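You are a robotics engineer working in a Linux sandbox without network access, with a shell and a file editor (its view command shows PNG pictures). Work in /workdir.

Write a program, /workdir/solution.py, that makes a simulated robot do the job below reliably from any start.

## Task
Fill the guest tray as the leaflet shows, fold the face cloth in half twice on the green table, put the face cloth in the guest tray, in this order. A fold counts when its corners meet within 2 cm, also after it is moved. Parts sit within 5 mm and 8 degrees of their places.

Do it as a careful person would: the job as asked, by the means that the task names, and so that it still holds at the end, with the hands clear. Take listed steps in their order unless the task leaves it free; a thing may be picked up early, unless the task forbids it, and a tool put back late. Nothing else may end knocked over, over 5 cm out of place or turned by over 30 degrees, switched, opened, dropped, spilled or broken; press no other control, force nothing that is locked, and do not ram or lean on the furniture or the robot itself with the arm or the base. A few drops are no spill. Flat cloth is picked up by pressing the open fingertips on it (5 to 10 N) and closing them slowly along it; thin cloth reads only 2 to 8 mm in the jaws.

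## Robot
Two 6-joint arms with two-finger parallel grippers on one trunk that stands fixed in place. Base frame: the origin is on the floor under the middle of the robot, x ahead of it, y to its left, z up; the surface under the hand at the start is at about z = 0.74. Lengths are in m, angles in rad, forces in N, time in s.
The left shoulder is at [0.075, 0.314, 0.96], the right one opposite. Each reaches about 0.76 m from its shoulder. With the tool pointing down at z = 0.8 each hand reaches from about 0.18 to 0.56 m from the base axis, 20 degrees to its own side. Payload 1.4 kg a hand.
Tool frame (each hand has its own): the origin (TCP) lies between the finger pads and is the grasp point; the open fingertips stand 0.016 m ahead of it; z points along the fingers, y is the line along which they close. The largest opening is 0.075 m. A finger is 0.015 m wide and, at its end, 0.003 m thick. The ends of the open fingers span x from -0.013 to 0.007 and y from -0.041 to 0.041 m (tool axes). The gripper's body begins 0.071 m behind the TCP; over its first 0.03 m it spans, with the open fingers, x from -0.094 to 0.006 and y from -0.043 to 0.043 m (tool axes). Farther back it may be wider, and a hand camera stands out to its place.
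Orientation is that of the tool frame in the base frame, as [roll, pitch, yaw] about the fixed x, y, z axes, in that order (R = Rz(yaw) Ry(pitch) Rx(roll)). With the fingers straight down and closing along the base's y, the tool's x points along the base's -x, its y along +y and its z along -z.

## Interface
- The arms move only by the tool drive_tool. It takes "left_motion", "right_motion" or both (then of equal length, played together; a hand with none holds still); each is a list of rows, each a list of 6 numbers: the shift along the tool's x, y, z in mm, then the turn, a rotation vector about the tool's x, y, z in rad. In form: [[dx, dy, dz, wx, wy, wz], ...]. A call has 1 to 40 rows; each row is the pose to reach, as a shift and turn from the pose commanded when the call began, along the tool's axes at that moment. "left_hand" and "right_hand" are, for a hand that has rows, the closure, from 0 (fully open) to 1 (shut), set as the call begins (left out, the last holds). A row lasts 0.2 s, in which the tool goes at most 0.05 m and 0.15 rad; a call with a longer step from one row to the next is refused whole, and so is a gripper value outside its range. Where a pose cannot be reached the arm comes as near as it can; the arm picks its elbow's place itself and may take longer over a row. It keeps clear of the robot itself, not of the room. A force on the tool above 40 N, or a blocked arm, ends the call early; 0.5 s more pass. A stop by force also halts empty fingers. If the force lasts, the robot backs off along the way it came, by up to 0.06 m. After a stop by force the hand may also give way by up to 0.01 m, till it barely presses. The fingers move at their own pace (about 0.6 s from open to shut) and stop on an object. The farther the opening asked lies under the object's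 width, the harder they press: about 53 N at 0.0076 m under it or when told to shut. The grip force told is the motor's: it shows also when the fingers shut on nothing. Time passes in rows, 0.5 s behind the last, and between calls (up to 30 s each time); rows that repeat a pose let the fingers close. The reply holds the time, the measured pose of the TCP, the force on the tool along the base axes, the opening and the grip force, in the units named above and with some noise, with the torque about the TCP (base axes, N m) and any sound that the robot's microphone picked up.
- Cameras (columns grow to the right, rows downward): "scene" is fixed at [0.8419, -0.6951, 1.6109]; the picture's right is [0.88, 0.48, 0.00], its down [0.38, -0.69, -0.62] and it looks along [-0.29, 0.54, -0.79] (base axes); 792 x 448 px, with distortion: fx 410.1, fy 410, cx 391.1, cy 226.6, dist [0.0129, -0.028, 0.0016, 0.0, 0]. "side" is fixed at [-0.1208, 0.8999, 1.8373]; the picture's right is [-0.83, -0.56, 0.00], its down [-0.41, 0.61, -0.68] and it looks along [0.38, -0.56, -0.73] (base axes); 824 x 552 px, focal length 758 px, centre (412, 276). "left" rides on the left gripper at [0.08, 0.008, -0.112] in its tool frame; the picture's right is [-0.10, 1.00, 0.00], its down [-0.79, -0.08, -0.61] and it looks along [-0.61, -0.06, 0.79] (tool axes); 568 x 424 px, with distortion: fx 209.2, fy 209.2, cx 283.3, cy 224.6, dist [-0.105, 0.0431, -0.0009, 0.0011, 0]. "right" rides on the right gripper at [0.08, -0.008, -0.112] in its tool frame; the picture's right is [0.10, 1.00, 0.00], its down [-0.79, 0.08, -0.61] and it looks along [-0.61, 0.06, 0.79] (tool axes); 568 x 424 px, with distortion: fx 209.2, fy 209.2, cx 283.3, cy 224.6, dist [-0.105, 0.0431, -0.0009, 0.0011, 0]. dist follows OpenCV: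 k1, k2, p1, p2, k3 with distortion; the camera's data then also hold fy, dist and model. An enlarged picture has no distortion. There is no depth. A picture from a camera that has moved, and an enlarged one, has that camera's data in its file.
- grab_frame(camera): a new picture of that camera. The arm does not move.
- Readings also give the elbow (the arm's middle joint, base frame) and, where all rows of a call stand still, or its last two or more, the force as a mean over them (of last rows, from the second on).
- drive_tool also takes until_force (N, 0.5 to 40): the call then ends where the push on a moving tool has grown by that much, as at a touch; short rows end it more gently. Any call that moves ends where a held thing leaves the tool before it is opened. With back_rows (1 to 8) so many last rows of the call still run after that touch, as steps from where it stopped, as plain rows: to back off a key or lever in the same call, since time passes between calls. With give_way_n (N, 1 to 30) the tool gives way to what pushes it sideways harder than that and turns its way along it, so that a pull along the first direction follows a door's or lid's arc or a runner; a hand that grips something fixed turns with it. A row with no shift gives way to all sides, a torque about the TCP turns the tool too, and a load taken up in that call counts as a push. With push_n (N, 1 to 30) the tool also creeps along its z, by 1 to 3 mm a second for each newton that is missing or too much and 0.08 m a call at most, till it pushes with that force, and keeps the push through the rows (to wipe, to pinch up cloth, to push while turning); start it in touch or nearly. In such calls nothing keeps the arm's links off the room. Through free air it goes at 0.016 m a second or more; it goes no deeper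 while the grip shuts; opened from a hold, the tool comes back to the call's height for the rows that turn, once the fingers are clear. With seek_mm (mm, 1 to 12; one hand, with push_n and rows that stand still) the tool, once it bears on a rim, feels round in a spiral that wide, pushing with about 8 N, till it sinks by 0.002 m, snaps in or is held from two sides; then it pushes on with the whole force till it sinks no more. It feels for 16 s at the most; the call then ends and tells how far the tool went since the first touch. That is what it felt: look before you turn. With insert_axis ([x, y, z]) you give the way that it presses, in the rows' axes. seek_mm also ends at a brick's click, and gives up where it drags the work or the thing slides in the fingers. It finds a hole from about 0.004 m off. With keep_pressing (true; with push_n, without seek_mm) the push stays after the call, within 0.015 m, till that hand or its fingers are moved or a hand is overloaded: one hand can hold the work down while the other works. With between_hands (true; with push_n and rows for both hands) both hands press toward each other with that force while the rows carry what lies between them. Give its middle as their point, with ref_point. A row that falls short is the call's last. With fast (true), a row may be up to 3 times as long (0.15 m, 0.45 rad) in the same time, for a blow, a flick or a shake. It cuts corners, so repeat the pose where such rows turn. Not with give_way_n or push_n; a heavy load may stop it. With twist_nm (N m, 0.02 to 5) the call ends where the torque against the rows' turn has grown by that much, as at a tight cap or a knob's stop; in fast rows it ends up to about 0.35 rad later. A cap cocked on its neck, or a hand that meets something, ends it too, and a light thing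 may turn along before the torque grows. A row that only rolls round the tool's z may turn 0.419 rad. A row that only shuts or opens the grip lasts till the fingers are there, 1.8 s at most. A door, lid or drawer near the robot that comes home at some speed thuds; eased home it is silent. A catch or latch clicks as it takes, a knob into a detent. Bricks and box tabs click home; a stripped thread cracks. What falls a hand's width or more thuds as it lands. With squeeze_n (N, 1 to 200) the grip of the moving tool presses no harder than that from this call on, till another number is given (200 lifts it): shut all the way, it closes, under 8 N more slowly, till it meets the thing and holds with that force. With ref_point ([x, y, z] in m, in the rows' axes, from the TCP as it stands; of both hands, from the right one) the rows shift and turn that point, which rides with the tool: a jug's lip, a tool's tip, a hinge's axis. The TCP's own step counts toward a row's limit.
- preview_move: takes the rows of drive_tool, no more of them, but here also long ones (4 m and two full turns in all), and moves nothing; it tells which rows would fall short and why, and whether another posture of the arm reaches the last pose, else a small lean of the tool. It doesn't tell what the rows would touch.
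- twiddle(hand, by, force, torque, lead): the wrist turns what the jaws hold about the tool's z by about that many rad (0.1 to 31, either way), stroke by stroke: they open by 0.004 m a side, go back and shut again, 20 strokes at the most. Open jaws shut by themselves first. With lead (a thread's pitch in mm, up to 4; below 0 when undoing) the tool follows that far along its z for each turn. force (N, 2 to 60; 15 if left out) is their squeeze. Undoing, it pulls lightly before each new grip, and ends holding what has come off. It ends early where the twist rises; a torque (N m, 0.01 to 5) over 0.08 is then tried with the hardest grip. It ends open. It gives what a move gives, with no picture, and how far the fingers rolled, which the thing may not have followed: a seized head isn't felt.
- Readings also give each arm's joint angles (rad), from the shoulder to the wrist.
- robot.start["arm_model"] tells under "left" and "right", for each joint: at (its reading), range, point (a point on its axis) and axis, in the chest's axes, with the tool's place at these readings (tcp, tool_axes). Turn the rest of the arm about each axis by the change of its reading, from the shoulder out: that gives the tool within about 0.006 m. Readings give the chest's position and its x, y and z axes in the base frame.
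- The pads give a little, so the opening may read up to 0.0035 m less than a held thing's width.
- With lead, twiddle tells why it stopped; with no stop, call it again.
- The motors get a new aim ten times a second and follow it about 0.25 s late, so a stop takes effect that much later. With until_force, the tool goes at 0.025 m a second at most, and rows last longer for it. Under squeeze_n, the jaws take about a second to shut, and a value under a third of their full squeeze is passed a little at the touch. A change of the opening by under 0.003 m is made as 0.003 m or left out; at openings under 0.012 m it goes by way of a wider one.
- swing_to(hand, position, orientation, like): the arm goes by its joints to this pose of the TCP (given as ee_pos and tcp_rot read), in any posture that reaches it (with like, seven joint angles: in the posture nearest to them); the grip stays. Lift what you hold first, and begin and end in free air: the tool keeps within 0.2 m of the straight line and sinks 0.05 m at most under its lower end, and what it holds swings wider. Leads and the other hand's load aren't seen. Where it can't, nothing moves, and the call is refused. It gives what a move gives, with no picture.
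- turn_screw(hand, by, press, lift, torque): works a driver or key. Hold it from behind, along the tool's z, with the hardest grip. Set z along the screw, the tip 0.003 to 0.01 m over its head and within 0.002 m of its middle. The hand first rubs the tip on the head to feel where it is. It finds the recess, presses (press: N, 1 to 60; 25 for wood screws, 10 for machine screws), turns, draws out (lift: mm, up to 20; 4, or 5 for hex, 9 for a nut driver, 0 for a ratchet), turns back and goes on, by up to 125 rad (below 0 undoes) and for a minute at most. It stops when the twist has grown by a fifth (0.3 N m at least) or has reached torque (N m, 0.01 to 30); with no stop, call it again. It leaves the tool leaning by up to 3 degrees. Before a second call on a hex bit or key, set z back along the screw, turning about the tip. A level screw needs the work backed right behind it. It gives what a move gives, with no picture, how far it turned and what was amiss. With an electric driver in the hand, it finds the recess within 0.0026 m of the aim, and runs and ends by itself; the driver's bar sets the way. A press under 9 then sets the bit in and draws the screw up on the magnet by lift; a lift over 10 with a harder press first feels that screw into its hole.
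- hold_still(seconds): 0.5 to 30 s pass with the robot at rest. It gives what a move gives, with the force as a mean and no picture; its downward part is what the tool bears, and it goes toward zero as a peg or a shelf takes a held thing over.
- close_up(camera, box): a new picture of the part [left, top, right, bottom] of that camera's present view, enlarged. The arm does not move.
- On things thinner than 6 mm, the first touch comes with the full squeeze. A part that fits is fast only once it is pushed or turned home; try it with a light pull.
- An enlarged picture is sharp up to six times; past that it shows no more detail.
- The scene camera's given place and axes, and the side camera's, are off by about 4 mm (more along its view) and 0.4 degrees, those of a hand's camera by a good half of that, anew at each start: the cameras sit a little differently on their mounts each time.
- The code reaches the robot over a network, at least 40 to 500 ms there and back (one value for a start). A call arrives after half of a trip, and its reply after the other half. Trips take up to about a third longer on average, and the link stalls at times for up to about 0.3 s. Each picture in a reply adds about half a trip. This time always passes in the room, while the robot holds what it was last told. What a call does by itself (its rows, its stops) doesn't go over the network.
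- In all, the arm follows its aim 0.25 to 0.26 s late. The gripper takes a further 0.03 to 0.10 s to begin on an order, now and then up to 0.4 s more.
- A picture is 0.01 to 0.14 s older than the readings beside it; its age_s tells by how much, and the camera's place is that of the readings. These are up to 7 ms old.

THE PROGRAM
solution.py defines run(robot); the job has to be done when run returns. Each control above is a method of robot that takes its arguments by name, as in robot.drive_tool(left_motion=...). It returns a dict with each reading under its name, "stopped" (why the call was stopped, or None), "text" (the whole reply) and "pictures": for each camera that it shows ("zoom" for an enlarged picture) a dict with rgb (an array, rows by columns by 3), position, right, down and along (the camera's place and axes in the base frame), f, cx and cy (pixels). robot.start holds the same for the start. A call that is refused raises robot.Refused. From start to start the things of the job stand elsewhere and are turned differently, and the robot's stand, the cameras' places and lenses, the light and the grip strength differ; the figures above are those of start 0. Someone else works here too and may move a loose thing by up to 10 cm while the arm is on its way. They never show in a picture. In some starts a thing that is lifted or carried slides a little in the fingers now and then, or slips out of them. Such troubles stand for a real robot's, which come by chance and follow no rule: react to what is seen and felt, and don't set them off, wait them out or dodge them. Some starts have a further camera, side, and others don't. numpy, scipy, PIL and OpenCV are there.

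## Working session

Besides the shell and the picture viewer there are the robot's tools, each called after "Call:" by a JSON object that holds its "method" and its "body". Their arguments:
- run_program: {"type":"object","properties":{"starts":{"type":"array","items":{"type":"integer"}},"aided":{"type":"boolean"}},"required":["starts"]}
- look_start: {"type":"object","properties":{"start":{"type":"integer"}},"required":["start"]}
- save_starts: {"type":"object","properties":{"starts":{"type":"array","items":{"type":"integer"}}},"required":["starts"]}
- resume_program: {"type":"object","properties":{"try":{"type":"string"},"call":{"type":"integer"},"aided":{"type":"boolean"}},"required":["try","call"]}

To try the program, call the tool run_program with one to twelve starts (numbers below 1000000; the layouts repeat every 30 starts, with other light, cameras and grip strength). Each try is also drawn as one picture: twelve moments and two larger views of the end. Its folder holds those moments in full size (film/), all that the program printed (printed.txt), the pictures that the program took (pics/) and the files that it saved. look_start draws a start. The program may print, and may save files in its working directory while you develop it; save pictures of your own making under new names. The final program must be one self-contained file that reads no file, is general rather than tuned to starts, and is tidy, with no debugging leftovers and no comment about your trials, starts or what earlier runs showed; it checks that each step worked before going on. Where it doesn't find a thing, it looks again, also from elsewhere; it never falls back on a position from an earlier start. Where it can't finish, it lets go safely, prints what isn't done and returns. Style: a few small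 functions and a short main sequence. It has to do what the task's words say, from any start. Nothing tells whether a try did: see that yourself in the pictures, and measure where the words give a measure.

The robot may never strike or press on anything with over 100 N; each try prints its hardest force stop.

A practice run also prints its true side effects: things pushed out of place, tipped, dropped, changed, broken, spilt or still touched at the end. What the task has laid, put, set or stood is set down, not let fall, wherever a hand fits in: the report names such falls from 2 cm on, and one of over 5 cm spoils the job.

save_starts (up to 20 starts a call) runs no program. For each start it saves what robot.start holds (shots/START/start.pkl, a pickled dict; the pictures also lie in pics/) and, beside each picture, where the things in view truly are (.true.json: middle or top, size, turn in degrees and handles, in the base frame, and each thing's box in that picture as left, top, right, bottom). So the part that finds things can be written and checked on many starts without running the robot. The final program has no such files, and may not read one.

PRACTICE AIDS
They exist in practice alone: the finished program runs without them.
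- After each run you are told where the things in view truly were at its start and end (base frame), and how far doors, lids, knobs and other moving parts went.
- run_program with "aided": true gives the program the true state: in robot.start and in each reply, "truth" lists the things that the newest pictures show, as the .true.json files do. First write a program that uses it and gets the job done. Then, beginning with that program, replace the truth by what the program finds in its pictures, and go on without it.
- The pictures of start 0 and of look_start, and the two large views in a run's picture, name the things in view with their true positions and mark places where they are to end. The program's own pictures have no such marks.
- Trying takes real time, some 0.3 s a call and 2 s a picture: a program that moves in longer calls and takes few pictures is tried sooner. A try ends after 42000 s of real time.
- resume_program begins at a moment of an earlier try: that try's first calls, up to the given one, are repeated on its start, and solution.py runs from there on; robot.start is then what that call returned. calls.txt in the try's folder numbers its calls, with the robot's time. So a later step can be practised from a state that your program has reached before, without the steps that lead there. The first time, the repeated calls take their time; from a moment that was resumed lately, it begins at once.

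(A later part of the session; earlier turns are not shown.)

```bash
cd /workdir && for s in 6 7 8 9 10 12 13 14 15 16 20 28; do echo "== $s"; grep -E "TUNE|FLAT|FOLD1|FOLD2|LAID|TROUBLE|STOPPED|SAVED" runs/050_start$s/log.txt | cut -c1-170 | head -24; done
```

```text
== 6
[c77 t156 p23] TROUBLE the dish is not where it was
[c236 t539 p59] SAVED state.pkl 236
[c236 t539 p59] TUNE {'tilt': 0.6, 'w': 0.58, 'skew': 0.013}
[c303 t730 p74] FLAT [[[350, 35, 9], [641, 33, 3], [642, 323, 3], [351, 331, 3]], 1.0]
[c303 t730 p74] SAVED flat0.pkl 303
[c326 t792 p78] FOLD1 [[[348, 30, 17], [339, 38, 11], [343, 325, 6], [326, 310, 9]], 0.52] []
[c326 t792 p78] SAVED strip0.pkl 326
[c347 t835 p84] FOLD2 [[[345, 33, 7], [335, 42, 7], [349, 30, 20], [335, 26, 14]], 0.28] []
[c347 t835 p84] SAVED packet0.pkl 347
[c358 t865 p89] TUNE {'tilt': 0.6, 'w': 0.58, 'skew': 0.013}
[c445 t1086 p109] STOPPED stopped in row 25 (left hand): the held thing left the tool; the commanded pose is now the measured one []
[c446 t1087 p109] TROUBLE the move was cut short
[c497 t1216 p121] TROUBLE the cloth is not in the fingers
[c590 t1473 p140] FLAT [[[662, 35, 3], [374, 24, 7], [366, 321, 3], [656, 319, 3]], 0.98]
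[c590 t1473 p140] SAVED flat1.pkl 590
[c611 t1532 p144] FOLD1 [[[339, 31, 3], [355, 30, 17], [331, 308, 15], [339, 322, 9]], 0.52] []
[c611 t1532 p144] SAVED strip1.pkl 611
[c634 t1578 p150] FOLD2 [[[338, 39, 3], [352, 36, 9], [340, 29, 10], [339, 37, 20]], 0.27] []
[c634 t1578 p150] SAVED packet1.pkl 634
[c645 t1608 p155] TUNE {'tilt': 0.6, 'w': 0.58, 'skew': 0.013}
[c747 t1895 p178] FLAT [[[356, 22, 3], [642, 37, 3], [637, 321, 3], [344, 319, 7]], 1.0]
[c747 t1895 p178] SAVED flat2.pkl 747
[c768 t1953 p182] FOLD1 [[[341, 39, 18], [328, 50, 13], [340, 341, 5], [322, 324, 17]], 0.52] []
[c768 t1953 p182] SAVED strip2.pkl 768
== 7
[c211 t420 p51] SAVED state.pkl 211
[c211 t420 p51] TUNE {'tilt': 0.25, 'w': 0.48, 'skew': 0.008}
[c271 t550 p66] FLAT [[[292, 9, 12], [287, 297, 4], [582, 302, 3], [575, 3, 3]], 1.0]
[c271 t550 p66] SAVED flat0.pkl 271
[c290 t595 p70] FOLD1 [[[295, 5, 16], [285, 288, 12], [293, 300, 3], [297, 9, 3]], 0.52] []
[c290 t595 p70] SAVED strip0.pkl 290
[c311 t629 p76] FOLD2 [[[292, 7, 8], [285, -15, 7], [289, -13, 20], [294, 14, 3]], 0.28] []
[c311 t629 p76] SAVED packet0.pkl 311
[c322 t647 p81] TUNE {'tilt': 0.25, 'w': 0.48, 'skew': 0.013}
[c433 t881 p108] FLAT [[[284, 278, 3], [286, -8, 3], [578, -14, 3], [576, 283, 4]], 0.98]
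[c433 t881 p108] SAVED flat1.pkl 433
[c452 t927 p112] FOLD1 [[[273, 276, 21], [292, -5, 8], [287, 2, 3], [285, 296, 3]], 0.52] []
[c452 t927 p112] SAVED strip1.pkl 452
[c465 t946 p116] STOPPED stopped in row 3 (left hand): the held thing left the tool; the commanded pose is now the measured one []
[c466 t947 p116] TROUBLE the move was cut short
[c469 t951 p116] TUNE {'tilt': 0.25, 'w': 0.48, 'skew': 0.013}
[c563 t1161 p136] STOPPED None [right hand out of reach, approached as far as the arm can: row 7 (row 7: the arm would meet the robot's body; short by 0.006 m and 0.0 rad
[c575 t1184 p139] FLAT [[[588, 6, 4], [295, -1, 10], [287, 285, 3], [575, 303, 3]], 1.0]
[c575 t1184 p139] SAVED flat2.pkl 575
[c594 t1230 p143] FOLD1 [[[305, -10, 3], [314, -21, 13], [270, 256, 11], [291, 279, 11]], 0.52] []
[c594 t1230 p143] SAVED strip2.pkl 594
[c615 t1265 p149] FOLD2 [[[302, -6, 3], [312, -17, 3], [300, -21, 10], [316, -19, 19]], 0.27] []
[c615 t1265 p149] SAVED packet2.pkl 615
[c642 t1318 p159] LAID [[[382, -157, 9], [425, -295, 9], [403, -295, 9], [424, -297, 24]], 0.2] []
== 8
[c67 t124 p21] STOPPED stopped in row 6 (left hand): the held thing left the tool; the commanded pose is now the measured one []
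[c68 t125 p21] TROUBLE the move was cut short
[c107 t214 p31] STOPPED stopped in row 1 (right hand): the held thing left the tool; the commanded pose is now the measured one []
[c108 t215 p31] TROUBLE the move was cut short
[c130 t264 p39] STOPPED stopped in row 1 (right hand): the held thing left the tool; the commanded pose is now the measured one []
[c131 t265 p39] TROUBLE the move was cut short
[c274 t581 p73] SAVED state.pkl 274
[c274 t581 p73] TUNE {'tilt': 0.6, 'w': 0.58, 'skew': 0.013}
[c312 t666 p81] STOPPED None [left hand out of reach, approached as far as the arm can: row 3 (row 3: the arm is stretched; short by 0.013 m and 0.017 rad)]
[c314 t668 p81] TROUBLE the move was cut short
[c315 t670 p81] TROUBLE a pose is out of reach
    Q=spread(scene); log('FLAT',dev_cloth()); dev_save(scene,f'flat{k}.pkl')
    log('TROUBLE',t); let_go(scene)
== 9
[c64 t111 p21] TROUBLE the dish is not where it was
[c225 t468 p59] SAVED state.pkl 225
[c225 t468 p59] TUNE {'tilt': 0.6, 'w': 0.58, 'skew': 0.008}
[c290 t619 p74] FLAT [[[262, 9, 3], [554, -2, 3], [573, 285, 3], [281, 306, 3]], 1.0]
[c290 t619 p74] SAVED flat0.pkl 290
[c294 t632 p75] STOPPED None [right hand out of reach, approached as far as the arm can: row 2 (row 2: the arm would meet the robot's body; short by 0.011 m and 0.0 rad)]
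[c296 t634 p75] TROUBLE the move was cut short
[c300 t639 p75] TUNE {'tilt': 0.25, 'w': 0.48, 'skew': 0.008}
[c308 t658 p78] FLAT [[[262, 9, 3], [554, -2, 3], [573, 285, 3], [281, 306, 3]], 1.0]
[c308 t658 p78] SAVED flat1.pkl 308
[c312 t670 p79] STOPPED None [right hand out of reach, approached as far as the arm can: row 2 (row 2: the arm would meet the robot's body; short by 0.009 m and 0.0 rad)]
[c315 t673 p79] STOPPED None [right hand out of reach, approached as far as the arm can: row 1 (row 1: the arm would meet the robot's body; short by 0.014 m and 0.017 rad
[c317 t675 p79] STOPPED None [right hand out of reach, approached as far as the arm can: row 1 (row 1: the arm would meet the robot's body; short by 0.016 m and 0.035 rad
[c319 t677 p79] STOPPED None [right hand out of reach, approached as far as the arm can: row 1 (row 1: the arm would meet the robot's body; short by 0.011 m and 0.017 rad
[c321 t679 p79] TROUBLE the move was cut short
[c325 t684 p79] TUNE {'tilt': 0.6, 'w': 0.58, 'skew': 0.013}
[c333 t703 p82] FLAT [[[262, 9, 3], [554, -2, 3], [573, 285, 3], [281, 306, 3]], 1.0]
[c333 t703 p82] SAVED flat2.pkl 333
[c337 t716 p83] STOPPED None [right hand out of reach, approached as far as the arm can: row 2 (row 2: the arm would meet the robot's body; short by 0.011 m and 0.0 rad)]
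[c339 t718 p83] TROUBLE the move was cut short
[c343 t723 p83] TUNE {'tilt': 0.25, 'w': 0.48, 'skew': 0.008}
[c351 t742 p86] FLAT [[[262, 9, 3], [554, -2, 3], [573, 285, 3], [281, 306, 3]], 1.0]
[c351 t742 p86] SAVED flat3.pkl 351
[c355 t754 p87] STOPPED None [right hand out of reach, approached as far as the arm can: row 2 (row 2: the arm would meet the robot's body; short by 0.01 m and 0.0 rad)]
== 10
[c66 t117 p21] TROUBLE the dish is not in the fingers
[c209 t432 p56] SAVED state.pkl 209
[c209 t432 p56] TUNE {'tilt': 0.25, 'w': 0.48, 'skew': 0.013}
[c305 t641 p79] FLAT [[[290, -18, 9], [583, -25, 3], [575, 274, 3], [288, 265, 16]], 1.0]
[c305 t641 p79] SAVED flat0.pkl 305
[c314 t662 p80] TROUBLE the cloth is not in the fingers
[c318 t668 p80] TUNE {'tilt': 0.6, 'w': 0.58, 'skew': 0.013}
[c326 t687 p83] FLAT [[[288, -21, 7], [582, -25, 3], [575, 274, 3], [287, 267, 16]], 1.0]
[c326 t687 p83] SAVED flat1.pkl 326
[c335 t715 p84] STOPPED stopped in row 35 (right hand): the held thing left the tool; the commanded pose is now the measured one []
[c337 t717 p84] TROUBLE the move was cut short
[c341 t723 p84] TUNE {'tilt': 0.25, 'w': 0.48, 'skew': 0.013}
[c386 t832 p95] FLAT [[[572, 275, 5], [281, 263, 3], [286, -24, 3], [580, -24, 5]], 1.0]
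[c386 t832 p95] SAVED flat2.pkl 386
[c394 t852 p96] TROUBLE the cloth is not in the fingers
[c398 t858 p96] TUNE {'tilt': 0.6, 'w': 0.48, 'skew': 0.013}
[c406 t877 p99] FLAT [[[572, 274, 5], [280, 266, 9], [283, -24, 3], [577, -24, 5]], 1.0]
[c406 t877 p99] SAVED flat3.pkl 406
[c414 t896 p100] TROUBLE the cloth is not in the fingers
[c418 t902 p100] TUNE {'tilt': 0.6, 'w': 0.58, 'skew': 0.008}
[c426 t921 p103] FLAT [[[572, 273, 5], [279, 269, 9], [279, -23, 3], [575, -25, 5]], 1.0]
[c426 t921 p103] SAVED flat4.pkl 426
[c434 t940 p104] TROUBLE the cloth is not in the fingers
== 12
[c223 t490 p53] SAVED state.pkl 223
[c223 t490 p53] TUNE {'tilt': 0.6, 'w': 0.58, 'skew': 0.013}
[c285 t649 p68] FLAT [[[276, -13, 3], [567, -8, 4], [566, 274, 14], [274, 286, 3]], 1.0]
[c285 t649 p68] SAVED flat0.pkl 285
[c294 t678 p69] STOPPED stopped in row 34 (right hand): the held thing left the tool; the commanded pose is now the measured one []
[c296 t680 p69] TROUBLE the move was cut short
[c300 t687 p69] TUNE {'tilt': 0.6, 'w': 0.58, 'skew': 0.013}
[c363 t855 p84] FLAT [[[558, -12, 3], [267, -1, 15], [267, 282, 10], [550, 285, 3]], 1.0]
[c363 t855 p84] SAVED flat1.pkl 363
[c382 t907 p88] FOLD1 [[[266, -6, 3], [278, -10, 16], [258, 268, 17], [267, 283, 5]], 0.52] []
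[c382 t907 p88] SAVED strip1.pkl 382
[c403 t949 p94] FOLD2 [[[264, -3, 3], [274, -8, 9], [270, -17, 12], [269, -9, 21]], 0.27] []
[c403 t949 p94] SAVED packet1.pkl 403
[c414 t972 p99] TUNE {'tilt': 0.25, 'w': 0.58, 'skew': 0.008}
[c542 t1274 p130] TROUBLE the cloth is out of reach
[c587 t1384 p141] FLAT [[[274, -14, 10], [566, -5, 17], [566, 275, 15], [287, 281, 6]], 0.96]
[c587 t1384 p141] SAVED flat2.pkl 587
[c595 t1406 p142] TROUBLE the cloth is not in the fingers
[c599 t1412 p142] TUNE {'tilt': 0.25, 'w': 0.58, 'skew': 0.008}
[c607 t1433 p145] FLAT [[[271, -12, 7], [564, -7, 16], [566, 275, 15], [289, 281, 14]], 0.97]
[c607 t1433 p145] SAVED flat3.pkl 607
[c615 t1454 p146] TROUBLE the cloth is not in the fingers
[c619 t1461 p146] TUNE {'tilt': 0.6, 'w': 0.58, 'skew': 0.008}
[c627 t1482 p149] FLAT [[[267, -9, 7], [561, -9, 16], [566, 275, 15], [290, 284, 14]], 0.97]
== 13
[c187 t376 p45] STOPPED stopped in row 1 (left hand): the held thing left the tool; the commanded pose is now the measured one []
[c188 t376 p45] TROUBLE the move was cut short
[c235 t468 p58] SAVED state.pkl 235
[c235 t468 p58] TUNE {'tilt': 0.6, 'w': 0.48, 'skew': 0.008}
[c319 t652 p77] FLAT [[[299, -32, 3], [297, 264, 12], [588, 260, 9], [587, -22, 5]], 0.98]
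[c319 t652 p77] SAVED flat0.pkl 319
[c329 t678 p78] STOPPED stopped in row 21 (right hand): the held thing left the tool; the commanded pose is now the measured one []
[c331 t679 p78] TROUBLE the move was cut short
[c335 t686 p78] TUNE {'tilt': 0.6, 'w': 0.58, 'skew': 0.008}
[c343 t704 p81] TROUBLE the cloth is not found
[c345 t706 p81] TUNE {'tilt': 0.6, 'w': 0.48, 'skew': 0.008}
[c351 t714 p84] TROUBLE the cloth is not found
[c353 t717 p84] TUNE {'tilt': 0.6, 'w': 0.48, 'skew': 0.013}
[c359 t725 p87] TROUBLE the cloth is not found
[c361 t728 p87] TUNE {'tilt': 0.25, 'w': 0.58, 'skew': 0.008}
[c367 t735 p90] TROUBLE the cloth is not found
== 14
[c77 t147 p23] STOPPED None [right hand out of reach, approached as far as the arm can: row 5 (row 5: the arm would meet the robot's body; short by 0.005 m and 0.0 rad)]
[c79 t149 p23] STOPPED None [right hand out of reach, approached as far as the arm can: row 1 (row 1: the arm would meet the robot's body; short by 0.006 m and 0.017 rad)
[c115 t225 p31] STOPPED None [right hand out of reach, approached as far as the arm can: row 3 (row 3: the arm would meet the robot's body; short by 0.006 m and 0.0 rad)]
[c116 t226 p31] TROUBLE the move was cut short
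[c137 t273 p39] STOPPED None [right hand out of reach, approached as far as the arm can: row 3 (row 3: the arm would meet the robot's body; short by 0.009 m and 0.0 rad)]
[c138 t274 p39] TROUBLE the move was cut short
[c159 t321 p47] STOPPED None [right hand out of reach, approached as far as the arm can: row 3 (row 3: the arm would meet the robot's body; short by 0.009 m and 0.0 rad)]
[c160 t322 p47] TROUBLE the move was cut short
[c181 t368 p55] STOPPED None [right hand out of reach, approached as far as the arm can: row 3 (row 3: the arm would meet the robot's body; short by 0.007 m and 0.0 rad)]
[c182 t369 p55] TROUBLE the move was cut short
[c203 t416 p63] STOPPED None [right hand out of reach, approached as far as the arm can: row 4 (row 4: the arm would meet the robot's body; short by 0.013 m and 0.0 rad)]
[c204 t417 p63] TROUBLE the move was cut short
[c225 t463 p71] STOPPED None [right hand out of reach, approached as far as the arm can: row 3 (row 3: the arm would meet the robot's body; short by 0.009 m and 0.0 rad)]
[c226 t464 p71] TROUBLE the move was cut short
[c228 t467 p71] STOPPED stopped in row 3 (right hand): the arm was blocked (arm near the robot's body); the commanded pose is now the measured one []
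== 15
[c200 t424 p50] SAVED state.pkl 200
[c200 t424 p50] TUNE {'tilt': 0.25, 'w': 0.48, 'skew': 0.008}
[c208 t438 p54] TROUBLE the cloth is not where it was
[c220 t460 p58] TROUBLE the cloth is not where it was
[c232 t482 p62] TROUBLE the cloth is not where it was
[c244 t505 p66] TROUBLE the cloth is not where it was
[c256 t527 p70] TROUBLE the cloth is not where it was
[c268 t549 p74] TROUBLE the cloth is not where it was
[c280 t571 p78] TROUBLE the cloth is not where it was
[c292 t594 p82] TROUBLE the cloth is not where it was
[c304 t616 p86] TROUBLE the cloth is not where it was
[c316 t639 p90] TROUBLE the cloth is not where it was
[c328 t661 p94] TROUBLE the cloth is not where it was
[c340 t684 p98] TROUBLE the cloth is not where it was
[c352 t706 p102] TROUBLE the cloth is not where it was
[c364 t729 p106] TROUBLE the cloth is not where it was
[c376 t751 p110] TROUBLE the cloth is not where it was
[c388 t773 p114] TROUBLE the cloth is not where it was
[c391 t778 p114] TROUBLE the cloth does not come to lie flat
[c393 t780 p114] TUNE {'tilt': 0.25, 'w': 0.48, 'skew': 0.013}
[c402 t798 p118] TROUBLE the cloth is not where it was
[c414 t821 p122] TROUBLE the cloth is not where it was
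[c426 t843 p126] TROUBLE the cloth is not where it was
[c438 t865 p130] TROUBLE the cloth is not where it was
== 16
[c67 t143 p21] STOPPED stopped in row 5 (left hand): the held thing left the tool; the commanded pose is now the measured one []
[c68 t144 p21] TROUBLE the move was cut short
[c226 t541 p57] SAVED state.pkl 226
[c226 t541 p57] TUNE {'tilt': 0.6, 'w': 0.58, 'skew': 0.013}
[c310 t775 p76] FLAT [[[287, -21, 7], [290, 276, 8], [581, 267, 10], [578, -20, 6]], 0.98]
[c310 t775 p76] SAVED flat0.pkl 310
[c320 t801 p77] TROUBLE the cloth is not in the fingers
[c324 t808 p77] TUNE {'tilt': 0.6, 'w': 0.58, 'skew': 0.008}
[c332 t833 p80] FLAT [[[287, -18, 7], [291, 275, 14], [581, 267, 10], [578, -20, 6]], 0.99]
[c332 t833 p80] SAVED flat1.pkl 332
[c341 t858 p81] TROUBLE the cloth is not in the fingers
[c345 t865 p81] TUNE {'tilt': 0.6, 'w': 0.48, 'skew': 0.008}
[c353 t890 p84] FLAT [[[287, -17, 7], [293, 274, 16], [581, 267, 10], [578, -20, 6]], 0.99]
[c353 t890 p84] SAVED flat2.pkl 353
[c362 t915 p85] TROUBLE the cloth is not in the fingers
[c366 t922 p85] TUNE {'tilt': 0.6, 'w': 0.58, 'skew': 0.008}
[c374 t947 p88] FLAT [[[284, -14, 7], [294, 276, 16], [581, 267, 10], [578, -20, 6]], 0.99]
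[c374 t947 p88] SAVED flat3.pkl 374
[c384 t973 p89] TROUBLE the cloth is not in the fingers
[c388 t981 p89] TUNE {'tilt': 0.6, 'w': 0.58, 'skew': 0.008}
[c396 t1006 p92] FLAT [[[284, -12, 7], [294, 277, 17], [581, 267, 10], [578, -20, 6]], 0.99]
[c396 t1006 p92] SAVED flat4.pkl 396
[c406 t1033 p93] TROUBLE the cloth is not in the fingers
== 20
[c244 t465 p55] TROUBLE the balm does not go into its place
[c294 t542 p69] TROUBLE the balm does not go into its place
[c323 t592 p79] SAVED state.pkl 323
[c323 t592 p79] TUNE {'tilt': 0.6, 'w': 0.58, 'skew': 0.013}
[c331 t605 p83] TROUBLE the cloth is not where it was
[c343 t626 p87] TROUBLE the cloth is not where it was
[c355 t648 p91] TROUBLE the cloth is not where it was
[c367 t670 p95] TROUBLE the cloth is not where it was
[c379 t692 p99] TROUBLE the cloth is not where it was
[c391 t714 p103] TROUBLE the cloth is not where it was
[c403 t736 p107] TROUBLE the cloth is not where it was
[c415 t757 p111] TROUBLE the cloth is not where it was
[c427 t780 p115] TROUBLE the cloth is not where it was
[c439 t801 p119] TROUBLE the cloth is not where it was
[c451 t823 p123] TROUBLE the cloth is not where it was
[c463 t845 p127] TROUBLE the cloth is not where it was
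[c475 t867 p131] TROUBLE the cloth is not where it was
[c487 t889 p135] TROUBLE the cloth is not where it was
[c499 t911 p139] TROUBLE the cloth is not where it was
[c511 t933 p143] TROUBLE the cloth is not where it was
[c514 t938 p143] TROUBLE the cloth does not come to lie flat
[c516 t940 p143] TUNE {'tilt': 0.25, 'w': 0.58, 'skew': 0.013}
[c525 t957 p147] TROUBLE the cloth is not where it was
[c537 t979 p151] TROUBLE the cloth is not where it was
== 28
[c186 t361 p47] SAVED state.pkl 186
[c186 t361 p47] TUNE {'tilt': 0.25, 'w': 0.48, 'skew': 0.013}
[c219 t424 p55] TROUBLE the cloth is not in the fingers
[c261 t518 p63] STOPPED None [right hand out of reach, approached as far as the arm can: row 1 (row 1: the arm can't take that pose from this posture; short by 0.0 m and 
[c321 t659 p75] STOPPED None [right hand out of reach, approached as far as the arm can: row 9 (row 9: the arm would meet the robot's body; short by 0.004 m and 0.0 rad)]
[c333 t680 p78] FLAT [[[556, 68, 3], [531, 363, 3], [245, 341, 9], [264, 55, 10]], 0.99]
[c333 t680 p78] SAVED flat0.pkl 333
[c337 t692 p79] STOPPED None [right hand out of reach, approached as far as the arm can: row 2 (row 2: the arm would meet the robot's body; short by 0.005 m and 0.0 rad)]
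[c340 t695 p79] STOPPED None [right hand out of reach, approached as far as the arm can: row 1 (row 1: the arm would meet the robot's body; short by 0.014 m and 0.017 rad
[c343 t698 p79] STOPPED None [right hand out of reach, approached as far as the arm can: row 2 (row 2: the arm would meet the robot's body; short by 0.011 m and 0.0 rad)]
[c345 t699 p79] TROUBLE the move was cut short
[c348 t703 p79] STOPPED stopped in row 2 (right hand): the arm was blocked (arm near the robot's body); the commanded pose is now the measured one []
    fold_first(scene,Q); make_way(scene); dev_zoom(scene,'FOLD1',.16); dev_save(scene,f'strip{k}.pkl')
    log('TROUBLE',t); let_go(scene)
```

```bash
cd /workdir && cat src/kin.py src/cam.py src/rig.py
```

```text
import contextlib
import itertools

import cv2
import numpy as np
from scipy import ndimage, optimize
from scipy.linalg import block_diag
from scipy.spatial import cKDTree
from scipy.spatial.transform import Rotation, Slerp

# ---------------------------------------------------------------- kinematics

TABLE_Z = 0.74
SIDES = {"left": 1, "right": -1}
BASE_X, BASE_Y, SHOULDER_Z, SHOULDER_OUT = 0.06, 0.3, 0.96, 0.02
UPPER_ARM, FOREARM, FOREARM_BEND, WRIST = 0.264, np.hypot(0.245, 0.06), np.arctan2(0.06, 0.245), 0.074
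WRIST_TO_TCP = np.array([0.044, 0.0, 0.1663])
TOOL_AT_REST = np.array([[0.0, 0, 1], [0, 1, 0], [-1, 0, 0]])
UP = np.array([0.0, 0.0, 1.0])


def turn(axis, angle):
    """Rotation matrix about the x (0), y (1) or z (2) axis."""
    i, j = (axis + 1) % 3, (axis + 2) % 3
    m = np.eye(3)
    m[i, i] = m[j, j] = np.cos(angle)
    m[j, i] = np.sin(angle)
    m[i, j] = -m[j, i]
    return m


def unit(v):
    v = np.asarray(v, float)
    return v / np.maximum(np.linalg.norm(v, axis=-1, keepdims=True), 1e-12)


def wrap(angle):
    return (angle + np.pi) % (2 * np.pi) - np.pi


def hand_axes(heading, lean=0.0, roll=0.0):
    """Tool axes: fingers down, leant towards the heading, then rolled about themselves."""
    return turn(2, heading) @ turn(1, np.pi - lean) @ turn(2, -roll)


def forward(side, q):
    """TCP position and tool axes for six joint angles."""
    s = SIDES[side]
    a1, a2, a3 = q[1], q[1] + q[2] - FOREARM_BEND, q[1] + q[2] + q[3]
    out = SHOULDER_OUT + UPPER_ARM * np.sin(a1) + FOREARM * np.sin(a2) + WRIST * np.sin(a3)
    high = SHOULDER_Z + UPPER_ARM * np.cos(a1) + FOREARM * np.cos(a2) + WRIST * np.cos(a3)
    swivel = turn(2, -s * q[0])
    axes = swivel @ turn(1, a3 - np.pi / 2) @ turn(2, s * (q[4] - np.pi / 2)) @ turn(0, -s * q[5]) @ TOOL_AT_REST
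    return np.array([BASE_X, s * BASE_Y, high]) + out * swivel[:, 0] + axes @ WRIST_TO_TCP, axes


def inverse(side, position, axes):
    """Six joint angles for a TCP pose, or None beyond the arm's length."""
    s = SIDES[side]
    w = position - axes @ WRIST_TO_TCP - [BASE_X, s * BASE_Y, SHOULDER_Z]
    swivel = np.arctan2(w[1], w[0])
    m = turn(2, -swivel) @ axes @ TOOL_AT_REST.T
    a3 = np.arctan2(-m[2, 0], m[0, 0]) + np.pi / 2
    out, high = np.hypot(w[0], w[1]) - SHOULDER_OUT - WRIST * np.sin(a3), w[2] - WRIST * np.cos(a3)
    cos_bend = (out ** 2 + high ** 2 - UPPER_ARM ** 2 - FOREARM ** 2) / (2 * UPPER_ARM * FOREARM)
    if abs(cos_bend) > 1:
        return None
    bend = np.arccos(cos_bend)
    a1 = np.arctan2(out, high) - np.arctan2(FOREARM * np.sin(bend), UPPER_ARM + FOREARM * np.cos(bend))
    return np.array([-s * swivel, a1, bend + FOREARM_BEND, wrap(a3 - a1 - bend - FOREARM_BEND),
                     np.pi / 2 + s * np.arcsin(np.clip(m[1, 0], -1, 1)), -s * np.arctan2(-m[1, 2], m[1, 1])])


def jacobian(side, q):
    """Shift and turn of the TCP, in base axes, per radian of each joint."""
    p, axes = forward(side, q)
    columns = []
    for step in np.eye(6) * 1e-5:
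        p2, axes2 = forward(side, q + step)
        d = axes2 @ axes.T
        columns.append(np.r_[p2 - p, d[2, 1], d[0, 2], d[1, 0]] / 1e-5)
    return np.array(columns).T


# ------------------------------------------------------------------ pictures

class View:
    """One picture with its camera's pose (axes: right, down, along as columns)."""

    def __init__(self, picture):
        self.rgb = picture["rgb"]
        self.size = np.array(self.rgb.shape[1::-1])
        self.position = np.array(picture["position"], float)
        self.axes = Rotation.from_matrix(np.array([picture[k] for k in ("right", "down", "along")]).T).as_matrix()
        self.focal = np.array([picture["f"], picture.get("fy", picture["f"])])
        self.centre = np.array([picture["cx"], picture["cy"]]) - 0.5
        self.dist = np.array(picture.get("dist", np.zeros(5)), float)

    def project(self, points, pose=None):
        """Pixels of points; those behind or far beside the camera land far outside the picture."""
        position, axes = pose or (self.position, self.axes)
        c = (np.asarray(points, float) - position) @ axes
        depth = np.maximum(c[..., 2], 1e-4)
        x, y = c[..., 0] / depth, c[..., 1] / depth
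        k1, k2, p1, p2, k3 = self.dist
        r2 = np.minimum(x * x + y * y, 4.0)
        gain = 1 + r2 * (k1 + r2 * (k2 + r2 * k3))
        xc, yc = np.clip(x, -2, 2), np.clip(y, -2, 2)
        return np.stack([x * gain + 2 * p1 * xc * yc + p2 * (r2 + 2 * xc * xc),
                         y * gain + 2 * p2 * xc * yc + p1 * (r2 + 2 * yc * yc)], -1) * self.focal + self.centre

    def rays(self, pixels):
        flat = ((np.asarray(pixels, float) - self.centre) / self.focal).reshape(-1, 1, 2)
        flat = cv2.undistortPointsIter(flat, np.eye(3), self.dist, None, None, (cv2.TERM_CRITERIA_COUNT, 30, 0))
        return unit(np.c_[flat[:, 0], np.ones(len(flat))] @ self.axes.T).reshape(*np.shape(pixels)[:-1], 3)

    def on_level(self, pixels, z):
        """Where the rays of the pixels meet the level z."""
        rays = self.rays(pixels)
        return self.position + rays * ((z - self.position[2]) / np.minimum(rays[..., 2:], -1e-3))

    def inside(self, pixels, margin=0):
        return np.all((pixels >= margin) & (pixels <= self.size - 1 - margin), -1)

    def scale(self, points):
        """Pixels per metre at the points."""
        return self.focal[0] / np.maximum((points - self.position) @ self.axes[:, 2], 0.01)


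def sample(image, pixels):
    """Bilinear values of an image at pixels of any shape."""
    flat = np.clip(pixels.reshape(-1, 2), -1e4, 1e4).astype(np.float32)
    grid = np.resize(flat, (-(-max(len(flat), 1) // 512), 512, 2))
    values = cv2.remap(image, grid, None, cv2.INTER_LINEAR, borderMode=cv2.BORDER_REPLICATE)
    return values.reshape(-1, *image.shape[2:])[:len(flat)].reshape(*pixels.shape[:-1], *image.shape[2:])


# ----------------------------------------------------------------- the robot

OPENING = 0.075
TIP = 0.016
BACKLASH = np.array([2.5, 0.5, 0.3, 0.5, 2.0, 1.2]) / 1000


class Trouble(Exception):
    """A step did not work."""


class Unknown:
    """Numbers that are fitted to pictures, with a Gaussian prior."""

    def __init__(self, value, spread):
        self.value = np.array(value, float)
        self.prior = self.value.copy()
        self.spread = np.broadcast_to(spread, self.value.shape)


def spin(vector):
    return cv2.Rodrigues(np.array(vector, float))[0]


def ring(radius, count=48):
    angles = np.arange(count) * 2 * np.pi / count
    return radius * np.c_[np.cos(angles), np.sin(angles)]


def block(low, high, step=0.015):
    """Points that fill a box."""
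    spans = [np.linspace(a, b, int(np.ceil(abs(b - a) / step)) + 1) for a, b in zip(low, high)]
    return np.stack(np.meshgrid(*spans, indexing="ij"), -1).reshape(-1, len(spans))


def rod(a, b, radius):
    """Points on a cylinder from a to b."""
    across = np.linalg.svd(np.subtract(b, a)[None])[2][1:]
    return (np.linspace(a, b, 5)[:, None] + ring(radius, 8) @ across).reshape(-1, 3)


def plate(*sections):
    """Points on a finger from its sections (z, least x, inner y, outer y)."""
    cuts = np.concatenate([np.linspace(a, b, 4) for a, b in zip(sections, sections[1:])])
    return np.concatenate([block((x, inner, z), (0.006, outer, z)) for z, x, inner, outer in cuts])


FINGER = [plate((TIP, -0.005, 0, 0.003), (-0.012, -0.031, 0.001, 0.007)),
          plate((-0.012, -0.031, 0.001, 0.007), (-0.037, -0.054, 0.002, 0.016)),
          plate((-0.037, -0.054, 0.002, 0.016), (-0.053, -0.096, 0.004, 0.022), (-0.085, -0.096, 0.005, 0.029))]
HAND = [block((-0.096, -0.046, -0.102), (0.006, 0.046, -0.066), 0.025),
        rod((-0.044, 0, -0.1), (-0.044, 0, -0.17), 0.032),
        block((-0.02, -0.014, -0.13), (0.08, 0.014, -0.118), 0.03),
        block((-0.012, -0.018, -0.012), (0.012, 0.018, 0.012)) @ turn(1, 0.66) + [0.0875, 0, -0.123]]


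def hand_solids(position, axes, gap):
    """The fingers, the gripper's body and, last, its camera, as convex clouds of points."""
    fingers = [(piece + [0, gap / 2, 0]) * [1, s, 1] for piece in FINGER for s in (1, -1)]
    return [points @ axes.T + position for points in fingers + HAND]


class Arm:
    """An arm's readings, its command, and the calibration that gives its true pose."""

    def __init__(self, side, start):
        self.side = side
        self.base = np.array([BASE_X, SIDES[side] * BASE_Y, SHOULDER_Z])
        self.limits = np.delete(start["arm_model"][side]["range"], 2, 0) + [0.03, -0.03]
        self.limits[2, 0] = FOREARM_BEND + 0.12
        self.offsets = Unknown([0, 0.012, 0, 0, 0, 0], [0.015, 0.015, 0.015, 0.07, 0.03, 0.05])
        self.stand = Unknown([0, 0, 0, 0, -0.015], [0.015, 0.005, 0.005, 0.01, 0.01])
        self.mount = Unknown(np.zeros(6), [0.003] * 3 + [0.004] * 3)
        self.way, self.trim = np.ones(6), np.zeros(6)
        self.read(start)
        self.goal = self.q.copy()
        self.sent = self.parked = self.parked_bulk = self.load = self.hold = None

    def read(self, reply):
        self.reading = np.delete(reply[self.side + "_joint angles"], 2)
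        self.q = self.reading - BACKLASH * self.way
        self.gap = reply[self.side + "_finger_gap"]

    def bend(self, q):
        """How far the joints truly are from their readings."""
        pitch = q[1] + q[2] + q[3]
        return self.offsets.value + [0, 0, 0, 0.012 * np.sin(pitch), 0.0075 * (q[4] - np.pi / 2) * np.cos(pitch), 0]

    def pose(self, q=None):
        """True TCP position and tool axes."""
        q = self.q if q is None else q
        position, axes = forward(self.side, q + self.bend(q))
        tilt = spin([*self.stand.value[3:], 0])
        return tilt @ (position - self.base) + self.base + self.stand.value[:3], tilt @ axes

    def aim(self):
        return self.pose(self.goal)

    def solve(self, position, axes, margin=0.0):
        """Joint readings that put the tool truly at the pose, or None."""
        tilt = spin([*self.stand.value[3:], 0])
        q = inverse(self.side, (position - self.base - self.stand.value[:3]) @ tilt + self.base, tilt.T @ axes)
        if q is not None:
            q = q - self.bend(q - self.bend(q))
            if np.all(q > self.limits[:, 0] + margin) and np.all(q < self.limits[:, 1] - margin):
                return q
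        return None

    def bearing(self, point):
        return np.arctan2(point[1] - self.base[1], point[0] - self.base[0])

    def distance(self, point):
        return np.hypot(point[1] - self.base[1], point[0] - self.base[0])

    def solids(self, q=None, gap=None):
        """The links and the hand as convex clouds of points."""
        q = self.q if q is None else q
        out = turn(2, -SIDES[self.side] * q[0])[:, 0]
        pitches = np.cumsum(q[1:4]) - [0, FOREARM_BEND, 0]
        links = np.outer(np.sin(pitches), out) + np.outer(np.cos(pitches), UP)
        shoulder = self.base + SHOULDER_OUT * out
        elbow, wrist, knuckle = shoulder + np.cumsum(links * [[UPPER_ARM], [FOREARM], [WRIST]], 0)
        over, ahead = (np.sin(a) * UP - np.cos(a) * out for a in pitches[1:])
        return [rod(shoulder - 0.05 * links[0], elbow + 0.05 * links[0], 0.05),
                rod(elbow + 0.03 * over - 0.04 * links[1], wrist + 0.035 * links[1], 0.055),
                rod(knuckle - 0.04 * ahead, knuckle + 0.1 * ahead, 0.043),
                *hand_solids(*self.pose(q), self.gap if gap is None else gap)]

    def bulk(self, q):
        return cKDTree(np.concatenate(self.solids(q)))

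    def lead(self):
        """What the command must be ahead of the goal for the joints to overcome their friction."""
        reach = self.distance(forward(self.side, self.goal)[0])
        up = np.array([5.5, 7 + 32 * reach, 15, 14.5, 13.5, 13]) / 1000
        down = np.array([5.5, max(75 * reach - 4.5, 12), 21, 15.5, 14, 13]) / 1000
        return np.where(self.way > 0, up, -down) + self.way * BACKLASH + self.trim

    def command(self, goal):
        """Take the next goal; the joint command that brings the arm there."""
        step = goal - self.goal
        back = step * self.way < -0.0005
        self.way[back] *= -1
        self.trim[back] = 0
        self.goal = goal.copy()
        return goal + self.lead()

    def nudge(self, step):
        """Aim the resting joints a small step on, with the lead that they were found to need."""
        back, on = step * self.way < 0, step * self.way > 0
        self.trim += self.goal - self.q
        self.trim[on] = (np.maximum(self.trim * self.way, -0.003) * self.way)[on]
        self.way[back] *= -1
        self.trim[back] = -0.002 * self.way[back]
        self.goal = self.q + step


class Rig:
    """Moves the arms along joint paths, and takes pictures."""

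    def __init__(self, robot):
        self.robot = robot
        self.arms = self.left, self.right = [Arm(side, robot.start) for side in SIDES]
        self.scene_error = Unknown(np.zeros(6), [0.004, 0.004, 0.008] + [0.007] * 3)
        self.tints, self.screen = {}, None
        self.lenses = {camera: View(robot.start["pictures"][camera]) for camera in ("scene", *SIDES)}
        for arm in self.arms:
            position, axes = forward(arm.side, np.delete(robot.start["arm_model"][arm.side]["at"], 2))
            lens = self.lenses[arm.side]
            arm.eye = (lens.position - position) @ axes, axes.T @ lens.axes
            self.take_over(arm)

    def read(self, reply):
        for arm in self.arms:
            arm.read(reply)
        return reply

    def take_over(self, arm):
        """Command the pose where the arm is, so that the commanded pose is known."""
        arm.sent = forward(arm.side, arm.reading)
        try:
            self.read(self.robot.swing_to(hand=arm.side, position=arm.sent[0].tolist(),
                                          orientation=Rotation.from_matrix(arm.sent[1]).as_euler("xyz").tolist(),
                                          like=np.insert(arm.reading, 2, 0).tolist()))
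        except self.robot.Refused as why:
            log("take_over refused", why)
        arm.goal, arm.trim = arm.q.copy(), np.zeros(6)

    def play(self, paths, gaps=None, squeeze=None):
        """Run equally long joint paths, and set the finger gaps as they begin."""
        poses = {arm: [arm.sent] + [forward(arm.side, arm.command(q)) for q in path] for arm, path in paths.items()}
        poses = spaced(poses, 0.048, 0.145)
        for first in range(0, len(next(iter(poses.values()))), 40):
            call = {arm.side + "_hand": float(np.clip(1 - gap / OPENING, 0, 1)) for arm, gap in (gaps or {}).items()}
            call.update({"squeeze_n": squeeze} if squeeze else {})
            for arm in paths:
                origin, axes = arm.sent
                batch = poses[arm][first:first + 40]
                call[arm.side + "_motion"] = [
                    np.r_[(p - origin) @ axes * 1000, Rotation.from_matrix(axes.T @ r).as_rotvec()].tolist()
                    for p, r in batch]
                arm.sent = batch[-1]
            reply = self.read(self.robot.drive_tool(**call))
            if reply["stopped"] or "short" in reply["text"]:
                log("STOPPED", reply["stopped"], [t for t in reply["text"].split("\n") if "short" in t])
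                miss = max(np.linalg.norm(arm.pose()[0] - arm.aim()[0]) for arm in paths)
                for arm in paths:
                    self.take_over(arm)
                if reply["stopped"] or miss > 0.02:
                    raise Trouble("the move was cut short")
                return

    def follow(self, waypoints, speed=0.15, **grip):
        """Move tools in straight lines through equally many true poses."""
        poses = spaced({arm: [arm.aim(), *way] for arm, way in waypoints.items()}, speed / 5, min(speed, 0.11))
        paths = {arm: [arm.solve(*pose) for pose in way] for arm, way in poses.items()}
        if any(q is None for path in paths.values() for q in path):
            raise Trouble("a pose is out of reach")
        self.play(paths, **grip)

    def swing(self, goals, **grip):
        """Move arms evenly by their joints."""
        count = 1 + int(max(np.abs(q - arm.goal).max() for arm, q in goals.items()) / 0.1)
        self.play({arm: np.linspace(arm.goal, q, count + 1)[1:] for arm, q in goals.items()}, **grip)

    def grip(self, gaps, squeeze=None, rows=3):
        self.play({arm: [arm.goal] * rows for arm in gaps}, gaps, squeeze)

    def rest(self, seconds=0.5):
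        self.read(self.robot.hold_still(seconds=seconds))

    def settle(self, arm, position, within, joints=range(5), weights=(1, 1, 1), rounds=3):
        """Work off what friction has left between the TCP and a position, with as few joints as will do."""
        for _ in range(rounds):
            miss = (position - arm.pose()[0]) * weights
            log("miss", miss * 1000)
            if np.linalg.norm(miss) < within:
                break
            if np.abs(arm.goal - arm.q).max() > 0.025:
                self.follow({arm: [(arm.aim()[0] + 0.8 * miss, arm.aim()[1])] * 3})
                continue
            levers = jacobian(arm.side, arm.q)[:3] * np.c_[list(weights)]
            options = []
            for chosen in map(list, itertools.chain(*[itertools.combinations(joints, count) for count in (1, 2, 3)])):
                step = np.zeros(6)
                step[chosen] = np.clip(np.linalg.lstsq(levers[:, chosen], miss, rcond=0.05)[0], -0.04, 0.04)
                cost = np.sum((miss - levers @ step) ** 2) + np.sum((0.002 * levers[:, chosen]) ** 2) + 0.03 ** 2 * step @ step
                options.append((cost, step))
            step = min(options, key=lambda option: option[0])[1]
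            before, way = arm.q.copy(), arm.way.copy()
            arm.nudge(step)
            self.play({arm: [arm.goal] * 3})
            log("nudge", (step * 1000).round(1), ((arm.q - before) * 1000).round(1), way * arm.way, (arm.trim * arm.way * 1000).round(1))

    def other(self, arm):
        return self.left if arm is self.right else self.right

    def clearance(self, arm, points, neighbour=None):
        """Distance from points of one arm to the trunk, its own base and the other arm, parked unless given."""
        return np.minimum.reduce([box_distance(points, *TRUNK[0][[0, -1]]) - 0.012,
                                  box_distance(points - arm.base, (0, 0, -0.1), (0, 0, 0)) - 0.085,
                                  (neighbour or self.other(arm).parked_bulk).query(points, distance_upper_bound=0.07)[0] - 0.025])

    def look(self, arm=None, around=None):
        """A picture from a hand's camera or the scene camera, enlarged to show the given points."""
        camera = arm.side if arm else "scene"
        lens = self.lenses[camera]
        box = None
        if around is not None:
            pixels = lens.project(around, eye_pose(arm, arm.q) if arm else None)
            middle, half = (pixels.max(0) + pixels.min(0)) / 2, np.ptp(pixels, axis=0) / 2
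            half = lens.size * max(*(half / lens.size), 1 / 12)
            if half[0] < 0.45 * lens.size[0]:
                middle = np.clip(middle, half, lens.size - half)
                box = np.r_[middle - half, middle + half].round().astype(int).tolist()
        if box:
            picture = self.robot.close_up(camera=camera, box=box)["pictures"]["zoom"]
        else:
            picture = self.robot.grab_frame(camera=camera)["pictures"][camera]
        return Shot(picture, self, arm)


def spaced(poses, step, angle):
    """Poses after the first, with more in between, so that no tool goes farther than step or turns more than angle."""
    result = {arm: [] for arm in poses}
    for i in range(len(next(iter(poses.values()))) - 1):
        legs = {arm: (way[i + 1][0] - way[i][0], Rotation.from_matrix(way[i + 1][1] @ way[i][1].T).as_rotvec())
                for arm, way in poses.items()}
        count = 1 + int(max(max(np.linalg.norm(d) / step, np.linalg.norm(w) / angle) for d, w in legs.values()))
        for arm, (d, w) in legs.items():
            position, axes = poses[arm][i]
            result[arm] += [(position + d * t, spin(w * t) @ axes) for t in np.arange(1, count + 1) / count]
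    return result


def nudged(position, axes, error):
    return position + axes @ error[:3], axes @ spin(error[3:])


def eye_pose(arm, q):
    position, axes = arm.pose(q)
    return nudged(position + axes @ arm.eye[0], axes @ arm.eye[1], arm.mount.value)


TRUNK = [block((-0.08, -0.42, 0.81), (0.13, 0.42, 0.88), 0.08), rod((0, 0, 0.88), (0, 0, 1.7), 0.04)]


class Shot(View):
    """A picture whose camera pose follows the calibration, with what the robot hides marked."""

    def __init__(self, picture, rig, arm):
        super().__init__(picture)
        self.arm, self.q = arm, arm.q.copy() if arm else None
        self.given, self.screen = (self.position, self.axes), rig.screen
        self.error = Unknown(np.zeros(6), [0.0007] * 3 + [0.0025] * 3) if arm else rig.scene_error
        self.unknowns = [self.error] + ([arm.offsets, arm.stand, arm.mount] if arm else [])
        self.position, self.axes = self.pose()
        self.smooth = cv2.GaussianBlur(self.rgb.astype(np.float32), (0, 0), 0.8)
        self.hidden = np.zeros(self.rgb.shape[:2], np.uint8)
        for solid in TRUNK + [s for other in rig.arms for s in (other.solids()[3:-2] if other is arm else other.solids())]:
            self.hide(solid)
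        self.tint = rig.tints[arm] = table_tint(self, rig.tints.get(arm))
        keep(self)

    def pose(self):
        return nudged(*(eye_pose(self.arm, self.q) if self.arm else self.given), self.error.value)

    def hide(self, solid, margin=0.001):
        solid = solid[(solid - self.position) @ self.axes[:, 2] > 0.02]
        if len(solid) > 2:
            hull = cv2.convexHull(np.clip(self.project(solid), -2e4, 2e4).astype(np.int32))
            cv2.fillConvexPoly(self.hidden, hull, 255)
            cv2.polylines(self.hidden, [hull], True, 255, int(3 + 2 * margin * self.scale(solid).mean()))

    def open(self, pixels):
        """Which pixels lie in the picture and are not hidden."""
        return self.inside(pixels, 2) & (sample(self.hidden, pixels) == 0)

    def sees(self, points):
        """Which points are hidden neither by the robot nor by the leaflet."""
        ways = self.position - points
        ways = ways * np.minimum(1, 0.27 / np.maximum(ways[..., 2:], 1e-3))
        blocked = [self.screen.clearance(points + share * ways) < 0.01 for share in np.linspace(0.05, 1, 12)]
        return self.open(self.project(points)) & ~np.any(blocked, 0)

    def colours(self, pixels=None):
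        """Colours relative to the table's."""
        return chroma(self.smooth if pixels is None else sample(self.smooth, pixels)) - self.tint

    def painted(self, paint):
        """How well each pixel suits a colour."""
        return paint(self.colours()).astype(np.float32)
```

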